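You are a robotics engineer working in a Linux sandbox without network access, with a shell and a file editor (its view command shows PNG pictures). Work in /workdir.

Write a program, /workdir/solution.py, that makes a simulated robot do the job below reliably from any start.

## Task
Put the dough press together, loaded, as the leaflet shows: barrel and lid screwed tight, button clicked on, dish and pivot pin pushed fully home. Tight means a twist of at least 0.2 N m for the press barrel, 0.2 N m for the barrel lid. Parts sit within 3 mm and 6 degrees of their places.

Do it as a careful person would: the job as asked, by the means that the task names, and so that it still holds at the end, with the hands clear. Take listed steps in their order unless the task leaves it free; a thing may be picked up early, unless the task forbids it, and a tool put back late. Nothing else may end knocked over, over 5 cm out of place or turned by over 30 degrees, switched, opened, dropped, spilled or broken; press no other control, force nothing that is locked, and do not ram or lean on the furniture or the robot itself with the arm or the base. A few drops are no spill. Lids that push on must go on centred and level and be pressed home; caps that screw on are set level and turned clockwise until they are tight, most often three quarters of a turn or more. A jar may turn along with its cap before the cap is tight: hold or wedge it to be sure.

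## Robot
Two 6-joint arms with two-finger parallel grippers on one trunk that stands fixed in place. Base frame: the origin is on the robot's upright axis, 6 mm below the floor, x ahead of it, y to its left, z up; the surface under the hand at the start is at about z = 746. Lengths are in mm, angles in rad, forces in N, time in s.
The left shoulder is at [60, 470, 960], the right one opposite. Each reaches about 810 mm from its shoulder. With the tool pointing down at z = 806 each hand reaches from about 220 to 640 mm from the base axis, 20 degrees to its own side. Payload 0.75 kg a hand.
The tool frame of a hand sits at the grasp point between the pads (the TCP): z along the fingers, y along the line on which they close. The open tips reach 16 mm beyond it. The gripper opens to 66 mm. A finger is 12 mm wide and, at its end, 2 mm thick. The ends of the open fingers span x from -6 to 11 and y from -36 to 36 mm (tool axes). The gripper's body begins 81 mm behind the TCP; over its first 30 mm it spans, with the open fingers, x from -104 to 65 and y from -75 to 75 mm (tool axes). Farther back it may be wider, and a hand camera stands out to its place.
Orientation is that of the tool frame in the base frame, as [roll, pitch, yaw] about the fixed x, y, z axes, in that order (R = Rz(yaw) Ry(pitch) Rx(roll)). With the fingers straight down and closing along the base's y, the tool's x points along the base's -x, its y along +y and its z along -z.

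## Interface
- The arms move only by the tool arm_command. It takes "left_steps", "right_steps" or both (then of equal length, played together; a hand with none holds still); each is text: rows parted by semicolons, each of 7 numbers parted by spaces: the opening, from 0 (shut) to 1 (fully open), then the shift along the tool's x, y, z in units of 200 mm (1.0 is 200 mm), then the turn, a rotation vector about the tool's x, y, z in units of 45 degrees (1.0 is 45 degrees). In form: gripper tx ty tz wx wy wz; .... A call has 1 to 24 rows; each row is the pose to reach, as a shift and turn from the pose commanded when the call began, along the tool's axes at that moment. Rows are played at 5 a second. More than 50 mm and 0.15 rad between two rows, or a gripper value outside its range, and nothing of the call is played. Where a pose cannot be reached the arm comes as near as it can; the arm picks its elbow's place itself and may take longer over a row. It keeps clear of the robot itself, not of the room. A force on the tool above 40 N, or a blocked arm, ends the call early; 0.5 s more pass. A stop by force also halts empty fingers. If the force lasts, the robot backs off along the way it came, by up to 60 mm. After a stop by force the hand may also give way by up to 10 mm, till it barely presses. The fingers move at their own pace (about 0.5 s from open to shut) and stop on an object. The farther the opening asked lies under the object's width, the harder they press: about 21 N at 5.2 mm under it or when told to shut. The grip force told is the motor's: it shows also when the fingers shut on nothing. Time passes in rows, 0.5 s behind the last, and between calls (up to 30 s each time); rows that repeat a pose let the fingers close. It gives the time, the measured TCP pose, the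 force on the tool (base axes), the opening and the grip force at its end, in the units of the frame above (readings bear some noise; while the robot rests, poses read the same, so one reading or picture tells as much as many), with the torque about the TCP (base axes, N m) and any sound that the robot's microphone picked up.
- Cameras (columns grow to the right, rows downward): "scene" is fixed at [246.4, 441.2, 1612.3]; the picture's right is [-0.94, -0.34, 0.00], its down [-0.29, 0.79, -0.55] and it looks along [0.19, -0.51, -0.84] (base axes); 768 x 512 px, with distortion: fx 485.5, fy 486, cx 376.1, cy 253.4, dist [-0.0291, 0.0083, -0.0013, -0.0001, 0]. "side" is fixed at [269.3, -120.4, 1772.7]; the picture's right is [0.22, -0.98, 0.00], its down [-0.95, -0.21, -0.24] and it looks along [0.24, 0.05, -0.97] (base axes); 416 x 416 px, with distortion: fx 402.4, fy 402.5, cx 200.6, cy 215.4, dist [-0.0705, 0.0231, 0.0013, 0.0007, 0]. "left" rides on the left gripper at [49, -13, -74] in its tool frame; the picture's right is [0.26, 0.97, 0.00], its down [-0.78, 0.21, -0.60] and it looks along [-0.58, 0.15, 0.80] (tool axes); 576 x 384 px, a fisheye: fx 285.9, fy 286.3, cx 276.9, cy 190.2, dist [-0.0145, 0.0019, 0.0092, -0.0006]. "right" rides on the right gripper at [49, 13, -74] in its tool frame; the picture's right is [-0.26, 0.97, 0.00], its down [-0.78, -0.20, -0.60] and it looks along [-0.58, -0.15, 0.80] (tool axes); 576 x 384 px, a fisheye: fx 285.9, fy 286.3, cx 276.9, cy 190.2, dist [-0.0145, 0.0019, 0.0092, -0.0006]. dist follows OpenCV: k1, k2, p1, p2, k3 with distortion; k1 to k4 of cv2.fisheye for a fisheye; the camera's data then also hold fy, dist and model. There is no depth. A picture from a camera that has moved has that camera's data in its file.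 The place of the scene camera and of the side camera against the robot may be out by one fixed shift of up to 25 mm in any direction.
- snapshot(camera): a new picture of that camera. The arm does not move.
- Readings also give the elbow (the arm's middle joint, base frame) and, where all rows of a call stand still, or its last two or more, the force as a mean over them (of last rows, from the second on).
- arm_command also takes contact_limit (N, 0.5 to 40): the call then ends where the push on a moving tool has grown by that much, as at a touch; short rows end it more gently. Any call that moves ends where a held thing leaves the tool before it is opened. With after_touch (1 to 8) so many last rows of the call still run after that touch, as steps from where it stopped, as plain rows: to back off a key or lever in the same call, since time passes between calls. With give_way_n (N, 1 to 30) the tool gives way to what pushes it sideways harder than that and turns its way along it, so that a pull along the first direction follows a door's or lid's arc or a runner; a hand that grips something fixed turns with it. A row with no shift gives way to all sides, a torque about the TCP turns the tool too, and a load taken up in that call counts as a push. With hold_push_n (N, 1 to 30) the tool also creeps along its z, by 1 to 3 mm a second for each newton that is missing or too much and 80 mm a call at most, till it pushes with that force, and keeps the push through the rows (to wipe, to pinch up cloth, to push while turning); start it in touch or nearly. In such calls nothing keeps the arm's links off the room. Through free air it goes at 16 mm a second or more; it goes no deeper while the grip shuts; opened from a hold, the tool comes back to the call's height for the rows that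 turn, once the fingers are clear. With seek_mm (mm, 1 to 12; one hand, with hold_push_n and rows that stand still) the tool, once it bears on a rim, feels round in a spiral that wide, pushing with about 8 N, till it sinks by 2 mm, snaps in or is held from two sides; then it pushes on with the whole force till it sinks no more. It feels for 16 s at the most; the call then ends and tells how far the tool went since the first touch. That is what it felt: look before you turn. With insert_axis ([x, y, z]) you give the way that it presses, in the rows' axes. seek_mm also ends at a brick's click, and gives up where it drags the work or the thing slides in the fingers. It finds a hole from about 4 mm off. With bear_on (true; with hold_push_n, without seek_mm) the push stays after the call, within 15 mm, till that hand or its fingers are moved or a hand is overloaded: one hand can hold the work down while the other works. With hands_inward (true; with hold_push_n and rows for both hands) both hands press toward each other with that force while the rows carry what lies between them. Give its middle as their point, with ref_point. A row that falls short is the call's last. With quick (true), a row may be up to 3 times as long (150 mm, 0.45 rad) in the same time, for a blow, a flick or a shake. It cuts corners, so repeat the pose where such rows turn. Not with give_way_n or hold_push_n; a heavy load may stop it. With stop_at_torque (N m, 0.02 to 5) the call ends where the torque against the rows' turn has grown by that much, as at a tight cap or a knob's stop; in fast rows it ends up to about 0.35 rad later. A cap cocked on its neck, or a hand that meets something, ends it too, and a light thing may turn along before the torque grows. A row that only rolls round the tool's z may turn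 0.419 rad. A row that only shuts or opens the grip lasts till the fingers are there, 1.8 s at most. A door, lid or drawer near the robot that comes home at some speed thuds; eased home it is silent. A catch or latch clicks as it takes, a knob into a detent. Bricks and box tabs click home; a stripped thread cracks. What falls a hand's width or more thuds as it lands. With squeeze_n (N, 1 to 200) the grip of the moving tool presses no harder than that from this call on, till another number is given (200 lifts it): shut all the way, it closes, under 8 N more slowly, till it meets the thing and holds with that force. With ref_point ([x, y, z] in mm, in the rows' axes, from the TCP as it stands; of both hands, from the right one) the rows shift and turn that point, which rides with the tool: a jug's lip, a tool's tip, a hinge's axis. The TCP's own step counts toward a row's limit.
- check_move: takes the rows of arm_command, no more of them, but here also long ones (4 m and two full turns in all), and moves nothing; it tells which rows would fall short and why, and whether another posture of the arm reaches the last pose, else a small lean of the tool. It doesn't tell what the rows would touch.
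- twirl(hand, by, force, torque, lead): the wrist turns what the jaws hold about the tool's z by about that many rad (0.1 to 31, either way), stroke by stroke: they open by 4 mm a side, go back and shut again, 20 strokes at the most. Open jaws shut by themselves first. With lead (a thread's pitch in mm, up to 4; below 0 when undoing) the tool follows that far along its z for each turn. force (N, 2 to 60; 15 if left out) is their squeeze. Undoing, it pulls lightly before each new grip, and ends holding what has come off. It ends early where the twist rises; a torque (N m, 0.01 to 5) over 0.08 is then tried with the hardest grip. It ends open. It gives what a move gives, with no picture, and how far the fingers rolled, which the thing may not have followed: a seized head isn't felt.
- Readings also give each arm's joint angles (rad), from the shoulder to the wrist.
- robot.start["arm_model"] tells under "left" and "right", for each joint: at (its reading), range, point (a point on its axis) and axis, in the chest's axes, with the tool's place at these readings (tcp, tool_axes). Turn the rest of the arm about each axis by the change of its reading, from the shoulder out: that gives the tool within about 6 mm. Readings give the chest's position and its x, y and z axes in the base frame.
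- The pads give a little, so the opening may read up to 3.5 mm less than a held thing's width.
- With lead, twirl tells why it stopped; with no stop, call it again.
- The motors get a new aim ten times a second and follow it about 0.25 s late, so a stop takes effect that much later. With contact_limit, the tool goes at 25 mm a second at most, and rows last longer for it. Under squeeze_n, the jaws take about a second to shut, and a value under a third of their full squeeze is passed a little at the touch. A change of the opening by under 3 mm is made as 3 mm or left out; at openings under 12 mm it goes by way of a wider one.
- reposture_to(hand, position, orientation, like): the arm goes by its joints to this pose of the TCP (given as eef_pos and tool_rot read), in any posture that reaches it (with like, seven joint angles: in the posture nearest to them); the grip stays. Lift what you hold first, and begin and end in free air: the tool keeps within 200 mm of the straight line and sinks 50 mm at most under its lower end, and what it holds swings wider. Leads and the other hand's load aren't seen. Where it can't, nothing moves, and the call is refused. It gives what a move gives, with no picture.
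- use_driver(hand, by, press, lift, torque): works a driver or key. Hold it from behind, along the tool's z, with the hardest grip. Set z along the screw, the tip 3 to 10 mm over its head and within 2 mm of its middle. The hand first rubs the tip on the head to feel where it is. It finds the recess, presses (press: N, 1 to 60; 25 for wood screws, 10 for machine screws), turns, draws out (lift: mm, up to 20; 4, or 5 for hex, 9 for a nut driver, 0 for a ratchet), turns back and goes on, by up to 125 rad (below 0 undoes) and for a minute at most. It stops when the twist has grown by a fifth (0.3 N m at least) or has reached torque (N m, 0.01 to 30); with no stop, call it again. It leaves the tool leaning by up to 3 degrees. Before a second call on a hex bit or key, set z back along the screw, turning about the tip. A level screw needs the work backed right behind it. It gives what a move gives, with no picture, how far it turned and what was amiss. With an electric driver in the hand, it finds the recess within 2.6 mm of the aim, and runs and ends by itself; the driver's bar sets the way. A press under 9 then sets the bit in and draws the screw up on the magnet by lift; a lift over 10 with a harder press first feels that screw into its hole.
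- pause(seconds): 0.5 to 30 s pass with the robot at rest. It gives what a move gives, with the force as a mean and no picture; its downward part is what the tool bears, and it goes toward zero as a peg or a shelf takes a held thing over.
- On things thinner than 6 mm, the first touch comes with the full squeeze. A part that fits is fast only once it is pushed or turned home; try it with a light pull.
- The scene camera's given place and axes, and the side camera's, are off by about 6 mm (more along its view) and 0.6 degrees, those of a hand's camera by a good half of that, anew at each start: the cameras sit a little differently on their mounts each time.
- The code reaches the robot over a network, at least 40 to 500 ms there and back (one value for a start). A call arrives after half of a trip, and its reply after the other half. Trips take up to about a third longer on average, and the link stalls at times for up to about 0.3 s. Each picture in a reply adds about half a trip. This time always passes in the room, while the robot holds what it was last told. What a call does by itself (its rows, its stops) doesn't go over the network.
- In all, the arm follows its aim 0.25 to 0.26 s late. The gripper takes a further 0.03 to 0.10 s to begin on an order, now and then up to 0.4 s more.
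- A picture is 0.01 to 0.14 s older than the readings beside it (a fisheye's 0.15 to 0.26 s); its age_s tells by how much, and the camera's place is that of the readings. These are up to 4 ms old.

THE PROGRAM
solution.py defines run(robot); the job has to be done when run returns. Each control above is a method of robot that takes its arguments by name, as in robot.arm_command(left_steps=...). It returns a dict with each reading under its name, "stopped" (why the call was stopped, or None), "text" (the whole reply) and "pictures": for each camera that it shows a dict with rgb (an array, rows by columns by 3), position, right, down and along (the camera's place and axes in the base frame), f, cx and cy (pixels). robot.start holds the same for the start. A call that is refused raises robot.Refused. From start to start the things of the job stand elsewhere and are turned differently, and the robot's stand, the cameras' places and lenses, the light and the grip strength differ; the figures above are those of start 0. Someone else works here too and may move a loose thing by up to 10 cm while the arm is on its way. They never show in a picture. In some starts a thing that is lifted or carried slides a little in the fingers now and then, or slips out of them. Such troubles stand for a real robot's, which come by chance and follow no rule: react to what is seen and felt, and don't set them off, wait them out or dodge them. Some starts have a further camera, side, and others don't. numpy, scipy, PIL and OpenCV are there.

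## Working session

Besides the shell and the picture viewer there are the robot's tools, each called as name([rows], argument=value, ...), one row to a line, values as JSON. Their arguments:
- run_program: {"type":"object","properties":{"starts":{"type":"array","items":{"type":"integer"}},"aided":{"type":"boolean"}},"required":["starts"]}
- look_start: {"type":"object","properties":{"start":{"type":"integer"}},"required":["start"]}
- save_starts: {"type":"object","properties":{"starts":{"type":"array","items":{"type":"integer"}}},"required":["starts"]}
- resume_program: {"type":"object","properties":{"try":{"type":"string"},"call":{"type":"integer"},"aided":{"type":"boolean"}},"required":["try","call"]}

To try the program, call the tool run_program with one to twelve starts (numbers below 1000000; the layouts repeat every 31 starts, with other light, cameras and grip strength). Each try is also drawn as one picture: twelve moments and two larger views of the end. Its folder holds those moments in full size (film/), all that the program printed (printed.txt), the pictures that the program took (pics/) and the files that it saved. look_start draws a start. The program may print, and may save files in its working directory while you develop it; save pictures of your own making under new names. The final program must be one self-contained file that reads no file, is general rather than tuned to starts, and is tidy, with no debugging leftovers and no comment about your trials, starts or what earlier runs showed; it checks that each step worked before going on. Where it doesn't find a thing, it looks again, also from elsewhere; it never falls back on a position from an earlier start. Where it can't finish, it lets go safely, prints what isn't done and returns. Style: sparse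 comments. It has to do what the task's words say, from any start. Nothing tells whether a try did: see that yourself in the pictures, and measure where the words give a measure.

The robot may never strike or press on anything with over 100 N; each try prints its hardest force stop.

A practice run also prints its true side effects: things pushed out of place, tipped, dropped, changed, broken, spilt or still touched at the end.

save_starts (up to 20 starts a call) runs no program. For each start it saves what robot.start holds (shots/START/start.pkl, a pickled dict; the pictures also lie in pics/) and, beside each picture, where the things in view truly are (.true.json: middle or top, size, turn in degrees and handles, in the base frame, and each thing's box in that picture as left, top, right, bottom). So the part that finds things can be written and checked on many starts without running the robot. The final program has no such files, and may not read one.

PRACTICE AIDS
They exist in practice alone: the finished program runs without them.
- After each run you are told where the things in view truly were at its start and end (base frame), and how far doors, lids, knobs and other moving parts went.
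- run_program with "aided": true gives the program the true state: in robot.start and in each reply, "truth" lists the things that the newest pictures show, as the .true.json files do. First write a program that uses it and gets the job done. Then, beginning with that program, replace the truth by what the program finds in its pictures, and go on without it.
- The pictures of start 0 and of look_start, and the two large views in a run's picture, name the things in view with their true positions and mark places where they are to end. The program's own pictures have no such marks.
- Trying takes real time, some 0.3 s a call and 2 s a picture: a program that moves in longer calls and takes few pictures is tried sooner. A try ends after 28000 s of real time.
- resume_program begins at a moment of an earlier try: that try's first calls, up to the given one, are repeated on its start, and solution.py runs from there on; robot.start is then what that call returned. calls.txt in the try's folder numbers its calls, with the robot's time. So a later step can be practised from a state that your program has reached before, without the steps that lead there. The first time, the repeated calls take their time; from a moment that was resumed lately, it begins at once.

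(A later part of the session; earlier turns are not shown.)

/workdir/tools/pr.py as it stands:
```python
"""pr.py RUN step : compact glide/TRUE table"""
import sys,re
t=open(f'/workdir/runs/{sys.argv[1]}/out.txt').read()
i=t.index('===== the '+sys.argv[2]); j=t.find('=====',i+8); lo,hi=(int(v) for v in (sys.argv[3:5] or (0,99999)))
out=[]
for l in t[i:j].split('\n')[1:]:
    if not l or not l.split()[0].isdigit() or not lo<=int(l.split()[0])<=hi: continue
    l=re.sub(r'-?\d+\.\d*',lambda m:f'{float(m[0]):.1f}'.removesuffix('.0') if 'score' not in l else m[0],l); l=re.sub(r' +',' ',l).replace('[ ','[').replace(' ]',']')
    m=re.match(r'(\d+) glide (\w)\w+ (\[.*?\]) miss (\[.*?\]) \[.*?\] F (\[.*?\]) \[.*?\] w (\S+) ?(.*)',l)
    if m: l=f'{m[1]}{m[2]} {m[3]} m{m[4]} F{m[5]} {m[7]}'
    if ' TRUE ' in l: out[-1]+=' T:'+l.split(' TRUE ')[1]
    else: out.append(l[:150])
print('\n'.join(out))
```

```bash
cd /workdir; for r in runs/04[35]_*; do echo $r $(grep "TRUE stand" $r/out.txt | tail -1 | cut -d' ' -f4- | cut -c1-34) $(grep "FETCH \(lever\|pin\)" $r/out.txt | awk '{print $3,$4,$6,$10"|"}'); done; python3 tools/pr.py 045_start30 pin 560 600
```

```text
runs/043_start11 [395.24 -6.68 736. ] -63.00 tilt lever right 15.00 1.28| pin right -12.00 0.24|
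runs/043_start12 [399.39 79.76 734. ] -113.00 til
runs/043_start13 [397.73 25.63 749. ] -51.00 tilt
runs/043_start14 [426.29 86.23 745. ] -44.00 tilt lever left -0.00 0.04| pin right -22.00 0.30|
runs/043_start15 [414.98 82.29 742. ] -40.00 tilt lever left -0.00 0.04| pin right -22.00 0.26|
runs/043_start16 [378.48 19.98 732. ] -28.00 tilt lever left -22.00 0.28| pin right -12.00 0.22|
runs/043_start17 [393.56 54.1 747. ] -94.00 tilt lever left -0.00 0.09| pin right -12.00 0.27|
runs/043_start18 [433.63 93.45 733. ] -45.00 tilt lever left -0.00 0.04| pin right -32.00 0.35|
runs/043_start19 [395.01 38.26 733. ] -49.00 tilt lever left -12.00 0.09| pin right -12.00 0.22|
runs/043_start20 [440.85 132.45 738. ] -33.00 tilt lever left -0.00 0.04| pin right -42.00 0.58|
runs/043_start21 [397.56 108.45 732. ] -56.00 tilt lever left -12.00 0.12| pin right -22.00 0.29|
runs/043_start22 [428.97 95.66 738. ] -46.00 tilt
runs/045_start23 [427.72 99.04 749. ] -25.00 tilt lever left -0.00 0.05| pin right -32.00 0.35|
runs/045_start24 [408. 83.56 733. ] -125.00 til lever left -0.00 0.29| pin right -0.00 1.60| pin left -12.00 0.23|
runs/045_start25 [395.29 62.87 743. ] -31.00 tilt lever left -12.00 0.12| pin right -22.00 0.23|
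runs/045_start26 [340.28 -12.75 748. ] -119.00 til lever right -12.00 1.63| pin right -12.00 0.30| pin right -12.00 0.30| pin right 30.00 0.35| pin left -22.00 0.26| pin left -22.00 0.26| pin left -22.00 0.26|
runs/045_start27 [421.29 53.87 742. ] -31.00 tilt lever left -12.00 0.12| pin right -22.00 0.26|
runs/045_start28 [294.2 270.93 742. ] -13.00 tilt
runs/045_start29 [361.28 85.25 738. ] -119.00 til lever left -12.00 0.17| lever left -0.00 0.30|
runs/045_start30 [392.71 49.85 745. ] -108.00 til lever right 30.00 2.35| pin right -12.00 0.29| pin right -12.00 0.29|
runs/045_start31 [419.81 46.05 746. ] -77.00 tilt lever left -42.00 1.58| pin right -12.00 0.26|
runs/045_start35 [406.36 60.05 732. ] -107.00 til lever left -0.00 0.11| lever left -0.00 0.11| lever left -0.00 0.11| lever left -0.00 0.11| pin right -22.00 0.30|
runs/045_start38 [438.45 38.98 737. ] -53.00 tilt lever left -32.00 0.63| pin right -12.00 0.30|
runs/045_start39 [396.01 35.03 746. ] -75.00 tilt lever right 30.00 2.23| pin right -12.00 0.25|
562 FETCH pin right tilt -12 cost 0.7 seat 0.3 0.2
563 travel left [380 440 973.5] q [-0.1 -0.2 2.1 0 1.1 -0.1] vias 0 miss [-0.5 -0.8 0.8] w 66 
564 travel right [504.2 -123.2 813.1] q [0.7 0.8 1.1 -0.1 1.1 1.1] vias 0 miss [1.9 -1 -0.6] w 65.6 
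565 fit ['pin'] score 0.81 n 52 moved [-0.77 -0.42 0.18] [0.02 0.07 -2.31]
566r [503.7 -123 807.3] m[0.8 -0.7 0.6] F[-1.3 -1.2 3.5] 
567r [503.7 -123 776.3] m[0.7 0.6 2] F[-0.7 -0.4 2.9] 
568r [503.7 -123 768.3] m[-0.9 0.7 0.3] F[1 1.8 2.9] 
569 grip right 0 18.4 25 
570r [503.7 -123 813.3] m[-0.8 -0.6 -1.3] F[0.1 1.2 -5] 
571 held pin score 0.78 0.47 n 66 moved [-0.91 0.05 -0.47] [0.19 2.45 0.9]
572 travel right [302.9 4.7 967.8] q [1.2 0.6 0.9 -0.2 1.6 1.5] vias 2 miss [-0.6 2.6 3.4] w 18.4 
573r [309.6 2.6 947.8] m[0.2 -0.5 -1] F[1.2 2.9 3.2] 
574 held pin score 0.86 0.52 n 74 moved [0.08 -0. -0.25] [-0.07 -0.01 -0.28]
574 fit ['stand'] score 0.85 n 364 moved [-1.55 1.41 0.25] [-0.04 0.09 0.32]
575r [313.6 2.1 948] m[-0.2 -0.6 2.3] F[-5 -10.7 -2.6] 
576 held pin score 0.81 0.52 n 70 moved [-0.05 -0.01 0.1] [-0.01 0.06 -0.03]
576 fit ['stand'] score 0.84 n 349 moved [-1.3 1.25 0.27] [-0.04 0.04 0.43]
577r [318.4 0.4 948] m[0.9 2.2 1.9] F[-1.7 -0.5 1.5] 
578r [320.4 -0.2 948] m[-0.3 -0.8 -1.5] F[-0.6 -1.1 1.2]  T:pin [73.1 -41.1 192] yaw 0 tilt 87 [179 204]
579r [327.1 -2 948] m[-3.2 1.4 -1] F[-4.3 -5.8 0] 
579 feed 32.5 [0 0.1 -1.2] [0 0 0] T:pin [71.9 -37.3 192] yaw 0 tilt 88 [179 205]
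580r [330.4 -3 948] m[-5.4 2.8 -0.7] F[-9.9 -12.2 -3.3] 
580 feed 31.6 [0.2 0.8 -0.9] [0 0 0] T:pin [71.6 -36.4 192] yaw 0 tilt 88 [180 205]
581r [321.6 -0.8 948.5] m[2.8 -1.6 -4.5] F[9.7 14.8 -1.4] 
582r [332 -4.1 948.5] m[-6.5 3 -3.1] F[-10.9 -13.1 -3.9] 
582 feed 31 [0.1 0.2 -3] [0 0 0] T:pin [71.6 -36.4 192] yaw -1 tilt 85 [177 206]
583r [322.2 -1.1 950.4] m[2.8 -1.8 -5.9] F[8.7 15.4 -1.8] 
584r [333.4 -4.6 950.4] m[-8.3 3.5 -2.5] F[-8.7 -9.3 -2.3] 
584 feed 31.3 [0 0.1 -0.6] [0 0 0] T:pin [72.5 -36.1 193] yaw 0 tilt 87 [179 207]
585r [322 -0.7 949.2] m[2.9 -1.6 -2.5] F[9.6 14.2 0.6] 
586r [334.3 -4.6 949.2] m[-8.6 3.4 -2.1] F[-11.7 -12.7 -3] 
586 feed 30.8 [0.1 0.3 -1.5] [0.1 0.4 -1.3] T:pin [72.2 -35.1 192] yaw 0 tilt 87 [179 206]
587r [322.5 -0.8 951.9] m[2.8 -1.9 -4.8] F[9.7 14.9 -0.6] 
588r [335.4 -4.8 951.9] m[-9.7 2.6 -4.2] F[-8.9 -8.2 -2.9] 
588 feed 30.4 [-0.1 -0.5 -0.8] [0.1 0.4 1.3] T:pin [73.2 -34.8 193] yaw 1 tilt 88 [179 206]
589r [322.6 -1.9 949.7] m[2.6 -0.9 -2.3] F[8.9 15.7 -0.1] 
590r [335.4 -5.9 949.7] m[-8.9 4.2 -2.1] F[-12.2 -13.2 -1.4] 
590 feed 29.8 [0.1 0.3 -0.8] [-0.3 -1.1 -0.8] T:pin [72.2 -35.1 192] yaw 0 tilt 88 [179 206]
591r [323.6 -0.5 950.5] m[2.7 -1.3 -2.8] F[-4.4 -12.7 -5.3] 
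592r [336.5 -4.5 950.5] m[-9.9 3 -2.5] F[-12 -13 -4] 
592 feed 29.8 [0.1 0.2 -0.7] [0.4 1.3 -0] T:pin [72.2 -35.1 193] yaw 0 tilt 88 [180 206]
593r [323.1 -2.2 951.4] m[2.7 -0.9 -4.2] F[10.4 17 -1.5] 
594r [336 -6.2 951.4] m[-9.1 4.3 -4] F[-10.8 -12.1 -4.9] 
594 feed 29.4 [0.1 0.2 -1.3] [-0.3 -1.1 0.8] T:pin [71.9 -34.2 192] yaw 0 tilt 88 [179 206]
595r [323.8 -1.2 947.9] m[2.7 -1.3 -1.4] F[5 5.5 5.4] 
596r [336.7 -5.2 947.9] m[-9.2 4 -1.1] F[-12.7 -15.6 -3.5] 
596 feed 29 [0.2 0.8 -1.6] [0.2 0.8 -2.7] T:pin [71.9 -34.2 192] yaw 0 tilt 87 [178 205]
597r [324.1 -1.7 952.7] m[2.4 -2.5 -6] F[5.2 4.3 -6.4] 
598r [337 -5.8 952.7] m[-9.8 3.3 -1.8] F[-10.2 -7.6 -1.5] 
598 feed 29 [-0.1 -0.2 2.3] [0.1 0.4 2.8] T:pin [72.9 -33.8 194] yaw 2 tilt 92 [181 208]
599r [323.6 -3.2 947.9] m[3.5 -0.6 1.9] F[9.3 15.7 3.1] 
600r [336.5 -7.3 947.9] m[-9.4 4.5 2.5] F[-10.4 -8.8 0.7] 
600 feed 28.9 [-0 -0.1 2.1] [-0.5 -1.5 -2.3] T:pin [72.9 -33.8 194] yaw 2 tilt 92 [181 207]
```

```bash
cd /workdir && wc -l src/*.py && ls dev tools
```

```text
   115 src/a_math.py
   215 src/b_solids.py
    40 src/c_hand.py
   222 src/d_track.py
   191 src/e_arm.py
    55 src/f_calibration.py
    88 src/g_parts.py
   105 src/h_bench.py
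   100 src/i_sight.py
   155 src/ia_survey.py
   242 src/j_handling.py
   359 src/k_steps.py
   194 src/l_stand.py
    86 src/m_run.py
    80 src/y_debug.py
  2247 total
dev:
__pycache__
body.py
dough.py
e1.py
e2.py
e3.py
edge0.py
fake.py
fit_err.py
fit_finger.py
fit_parts.py
fit_stand.py
fric.py
gold.py
leaf.pkl
lev.py
lifts.py
map_goal.py
old_shapes.py
payload.py
plan_all.py
r60.py
resurvey.py
roll.py
stand0.pkl
sv.py
t1.py
t2.py
t3.py
t_asm.py
t_body.py
t_detect.py
t_id.py
t_leaf.py
t_parts.py
t_run.py
t_search.py
t_survey.py
unwrap.py
vis0.py
vis_seat.py
x.py

tools:
L.py
build.py
ed.py
fit_finger.py
lay.py
mont.py
pr.py
press.py
scores.py
show.py
slips.py
sum.py
zbias.py
```

```bash
cd /workdir && cat src/j_handling.py
```

```text
# ---------------------------------------------------------------- picking up and setting down

HOVER = 45
MOST_LOAD = 13.5  # N m that a shoulder can still raise
HOLDERS = {DOUGH: SAUCER, PIN: CRADLE}
MOVABLE = (DISH, DIE, BARREL, PLUNGER, LID, BUTTON, LEVER)
FEELERS = [0 * UP, 0 * UP, *circle(5, 1.4)[[0, 2, 4, 1, 3]], *circle(7, 2.8)[[0, 3, 6, 2, 5, 1, 4]], 0 * UP, 0 * UP]


def above(tools, height=HOVER):
    """Tool poses raised along their pads."""
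    return moved(tools, unit(UP - tools[..., :3, 1] * tools[..., 2:3, 1]) * height)


def strain(arm, tools):
    """How awkward each tool pose is for the arm: more so near where it got stuck, infinitely at its limits."""
    q = arm.inverse(tools) - .01 * arm.errors[:6]
    within = ((q > [-2.9, -1.7, .52, -2.9, .28, -2.85]) & (q < [2.9, 1.205, 2.9, 2.9, 2.08, 2.85])).all(-1)
    within &= (tools[..., 2, 2] < -.4) & (abs(tools[..., 2, 1]) < .66)
    over = np.maximum(abs(q[..., 1:]) * [1, -1, 1, -1, 1] + [-1.1, .95, -.8, .6, -2.3], 0) ** 2 @ [150, 6, 1, 5, 2]
    leaning = np.arccos(np.minimum(-tools[..., 2, 2], 1)) ** 2 + 8 * tools[..., 2, 1] ** 2
    stopped = sum(norm((tools - stop) * [2, 2, 2, 1 / 80], axis=(-2, -1)) < 1 for stop in arm.stops)
    return np.where(within, leaning + over + .05 * abs(q[..., 5]) + 3 * stopped, np.inf)


def blindness(bench, arm, tool, thing, grasp):
    """A cost that rises where the camera sees little of the press past the fingers."""
    near = [(finger_solids(thing.width), inv(arm.mount)), (thing.shape, inv(grasp @ arm.mount))]
    count = len(Outline(arm.picture, bench.press, inv(tool @ arm.mount) @ bench.stand, near).points)
    return (60 / count) ** 2 if count > 40 else np.inf


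def best_tool(bench, arm, thing, grasp, poses, way=None):
    """The cost and the tool pose that suit the grasp best, for the thing in any of the poses; way holds offsets to pass."""
    tools, obstacles, best = np.array(poses) @ grasp, bench.poses([thing]), (np.inf, None)
    passed = np.array([tools, above(tools)]) if way is None else moved(tools, way[:, None])
    openings = [thing.opening, OPEN] if way is None else [thing.opening] * len(way)
    costs, touched = strain(arm, passed).max(0), [thing, HOLDERS.get(thing), *bench.fitted]
    weight = thing.weight * any(grasp is lift for lift in thing.grasps)
    for i in np.argsort(costs):
        if costs[i] >= best[0]:
            break
        on_table, postures = way is None and tools[i, 2, 3] < bench.table + 60, [arm.solve(tool) for tool in passed[:, i]]
        gap = min(bench.clearance(arm, q, opening, {**obstacles, thing: tool @ inv(grasp)}, touched, tips=on_table)
                  for q, tool, opening in zip(postures, passed[:, i], openings))
        if gap > 3:
            load = max(arm.loads(q)[1] + weight * arm.loads(q, AT_PADS)[1] for q in postures) if weight > 1 else 0
            cost = costs[i] + 2 * max(1 - gap / 16, 0) ** 2 + 3 * max(load + .9 - MOST_LOAD, 0) ** 2
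            if way is not None and cost < best[0]:
                cost += blindness(bench, arm, moved(tools[i], way[:2].mean(0)), thing, grasp)
            if load < MOST_LOAD and cost < best[0]:
                best = cost, tools[i]
    return best


def grips(bench, thing, pose, grasps=None):
    """All ways to take the thing at the pose, as cost, arm, grasp and tool pose; the cheapest first."""
    found = []
    for arm, grasp in itertools.product(bench.arms, grasps or thing.grasps):
        cost, tool = best_tool(bench, arm, thing, grasp, pose @ thing.twins)
        if tool is not None:
            found.append((cost, arm, grasp, tool))
    return sorted(found, key=first)


def take_hold(bench, thing, arm, grasp, tool):
    """Looks closely and grips; gives the tool pose."""
    arm.opening = OPEN
    bench.travel(arm, above(tool))
    for height in (HOVER - 6, HOVER - 12):
        planned = bench.loose[thing]
        fit = find_near(View(bench, arm), thing, planned, 6)
        if fit.score < .5:
            raise Trouble(f'the {thing.name} is not where it was')
        bench.loose[thing], change = fit.world, (fit.world - planned)[:3, 3]
        tool = moved(tool, change) if thing.spins_at(planned) else fit.world @ inv(planned) @ tool
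        arm.opening = thing.opening
        arm.glide(above(tool, height), 4, .6)
        if norm(change) < 8:
            break
    arm.glide(above(tool, 8), 8, .6)
    arm.glide(tool, 4, .1)
    arm.grip(0, thing.squeeze)
    if not thing.fills(arm.width):
        raise Trouble(f'the grip missed the {thing.name}')
    arm.hold, arm.grasp = inv(grasp), grasp
    if thing is DIE:
        arm.hold = arm.hold @ rz(heading(inv(tool @ arm.hold) @ fit.world))
    return tool


def feed(arm, tool, way, tip, enough, inside=0, lead=6):
    """Advances the held part till its tip is enough mm short of where the tool pose puts it, or rests nearer than inside.

    Where it catches sooner, it tries beside and a little harder. Tells whether it got there.
    """
    def offset():
        miss = place((arm.tool() - tool) @ arm.hold, tip)
        return -miss @ way, miss - (miss @ way) * way

    deepest, aside, trim, catches = offset()[0], np.zeros(3), np.zeros(3), []
    while deepest > enough:
        ahead = lead * min(1 + len(catches) / 8, 1.5)
        arm.glide(moved(tool, aside + trim - way * (max(deepest, enough + 1) - ahead)), 2)
        short, beside = offset()
        note('feed', short, beside, aside); tell(arm.held)  #D
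        if short > max(deepest - 1.5, enough):
            tries = sum(catch < short + 3 for catch in catches)
            if short < inside or tries == len(FEELERS):
                return short < inside
            catches.append(min(deepest, short))
            trim = np.clip(trim + .6 * (aside - beside), -2.5, 2.5)
            aside = place(swing(UP, way), FEELERS[tries])
            arm.glide(moved(tool, aside + trim - way * (short + 3)), 3)
        deepest = min(deepest, short)
    return True


def pick(bench, thing, arm, grasp, tool):
    """Lifts the thing; where it does not come up, it is put back and counts as heavier."""
    tool = take_hold(bench, thing, arm, grasp, tool)
    arm.held, arm.burden, pose = thing, thing.weight, bench.loose.pop(thing)
    try:
        free = pose[2, 3] < bench.table + 60 or feed(arm, above(tool), UP, thing.middle, HOVER - 20)
        if free and arm.glide(above(tool), 10, .5)[2] > -20:
            return View(bench, arm).find_held()
    except Stopped:
        if not thing.fills(arm.width):
            raise
    bench.loose[thing], thing.weight = pose, thing.weight + .6
    arm.glide(tool)
    release(arm, thing.opening)
    raise Trouble(f'the {thing.name} cannot be lifted')


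def release(arm, opening, way=None):
    """Eases off, opens and draws back."""
    arm.relax()
    arm.grip(min(OPEN, max(opening, arm.width + 8)))
    arm.held, tool = None, arm.tool()
    for share in (1, .6, .3):
        arm.haven = above(tool, share * HOVER) if way is None else moved(tool, share * way)
        if arm.solve(arm.haven) is not None:
            arm.glide(arm.haven, 10, .3)
            return


def carrying(arm, pose):
    """The tool pose that brings the held thing to the pose."""
    return pose @ rz(heading(arm.grasp @ arm.hold) if arm.held.twins is SPINS else 0) @ inv(arm.hold)


def set_down(bench, arm, pose):
    thing, tool = arm.held, carrying(arm, pose)
    bench.travel(arm, shift(z=HOVER) @ tool)
    arm.glide(shift(z=8) @ tool, 10, .6)
    for depth in (3, 6, 9):
        if arm.glide(shift(z=-depth) @ tool, 3)[2] > 1.5:
            break
    bench.loose[thing] = tool @ arm.hold
    release(arm, thing.opening)


def room_around(things, points):
    return np.min([footprint_gap(thing, pose, points).min(-1) for thing, pose in things], axis=0)


def free_spots(bench, thing, zones, towards):
    """Poses on the table in which the thing keeps clear of the others and of the zones; near and roomy ones first."""
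    grid, spots = np.array(list(itertools.product(range(250, 620, 15), range(-330, 430, 15), [bench.table]))), []
    for pose in (SPINS[:1] if thing.spins_at(thing.rests[0]) else SPINS[::2]) @ thing.rests[0]:
        corners = place(pose, thing.points)
        points = grid[:, None] + corners[np.unique((corners[:, :2] / 12).round(), axis=0, return_index=True)[1]]
        room = room_around([*bench.poses([thing]).items(), *zones], points)
        costs = norm(grid[:, :2] - towards, axis=1) + 5 * np.maximum(38 - room, 0)
        costs[(room < 14) | (bench.ground.gap(points).max(1) > 8)] = np.inf
        while costs.min() < np.inf:
            spots.append((costs.min(), moved(pose, grid[costs.argmin()])))
            costs[norm(grid - grid[costs.argmin()], axis=1) < 28] = np.inf
    return [pose for _, pose in sorted(spots, key=first)]


def find_spot(bench, thing, takes, zones, towards, onward=None):
    """Chooses a grip and a free spot from which the thing can be taken up again; onward prices that next grip."""
    def cheapest(options, spot):
        best = np.inf, None, None
        for option in options:
            if option[0] < best[0]:
                cost, tool = best_tool(bench, option[1], thing, option[2], spot @ thing.twins)
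                best = min(best, (cost + option[0], option, tool), key=first)
        return best

    plans, retakes = [], sorted(((onward(*grip) if onward else 0, *grip) for grip in itertools.product(bench.arms, thing.grasps)), key=first)
    for rank, spot in enumerate(free_spots(bench, thing, zones, towards)[:400]):
        later, _, _ = cheapest(retakes, spot)
        cost, take, goal = cheapest(takes * int(later < np.inf), spot)
        if cost < np.inf:
            plans.append((cost + later + .15 * len(plans), take, goal @ inv(take[2])))
            if min(map(first, plans)) < 1.5 + .5 * len(plans):
                break
    if onward and not plans:
        return find_spot(bench, thing, takes, zones, towards)
    if not plans:
        raise Blocked(f'no place to move the {thing.name} to')
    note('ASIDE', thing.name, min(plans, key=first)[1][1].side, '->', min(plans, key=first)[2][:3, 3], 'cost', min(plans, key=first)[0], 'tried', rank)  #D
    return min(plans, key=first)[1:]


def set_aside(bench, thing, *wishes):
    takes = grips(bench, thing, bench.loose[thing])
    if not takes:
        raise Blocked(f'the {thing.name} is out of reach')
    (_, arm, grasp, tool), spot = find_spot(bench, thing, takes, *wishes)
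    pick(bench, thing, arm, grasp, tool)
    set_down(bench, arm, spot)


def draw_nearer(bench, thing):
    """Slides a thing out from where it cannot be lifted, after clearing its way."""
    pose, plans = bench.loose[thing], []
    takes = grips(bench, thing, pose, thing.drags)[:6]
    for step in np.concatenate([circle(12, length) for length in (35, 70, 110, 160)]) if takes else ():
        swept = place(pose, thing.points) + np.linspace(0, step, 8)[:, None]
        gaps = {other: footprint_gap(other, at, swept).min(1) for other, at in bench.poses([thing]).items()}
        near = [other for other, gap in gaps.items() if gap.min() < min(12, gap[0] - 1)]
        if all(other in MOVABLE and other in bench.loose for other in near) and bench.ground.gap(swept[-1]).max() < 8:
            cleared = bench.supposing(bench.stand, near)
            later = min([grip[0] for grip in grips(cleared, thing, moved(pose, step))] + [20 + step[0] / 10]) + 4 * len(near)
            for _, arm, grasp, tool in takes:
                cost = sum(best_tool(cleared, arm, thing, grasp, [moved(tool @ inv(grasp), step * share)])[0] for share in (0, .5, 1))
                plans.append((cost / 3 + later + (2 * abs(step @ tool[:3, 1]) + norm(step)) / 150, arm, grasp, tool, step, near))
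    cost, arm, grasp, tool, step, near = min(plans, key=first, default=[np.inf] * 6)
    if cost == np.inf:
        raise Blocked(f'the {thing.name} is out of reach')
    note('DRAW', thing.name, arm.side, step, 'cost', cost)  #D
    for other in near:
        zones = [(thing, moved(pose, step * share + margin)) for share in (0, .5, 1) for margin in circle(4, 20)]
        set_aside(bench, other, zones + [(LANE, bench.stand)], bench.loose[other][:2, 3])
    tool = take_hold(bench, thing, arm, grasp, tool)
    miss = arm.glide(moved(tool, step + UP), 6)
    bench.loose[thing] = moved(bench.loose[thing], step + miss * [1, 1, 0])
    release(arm, thing.opening)
```

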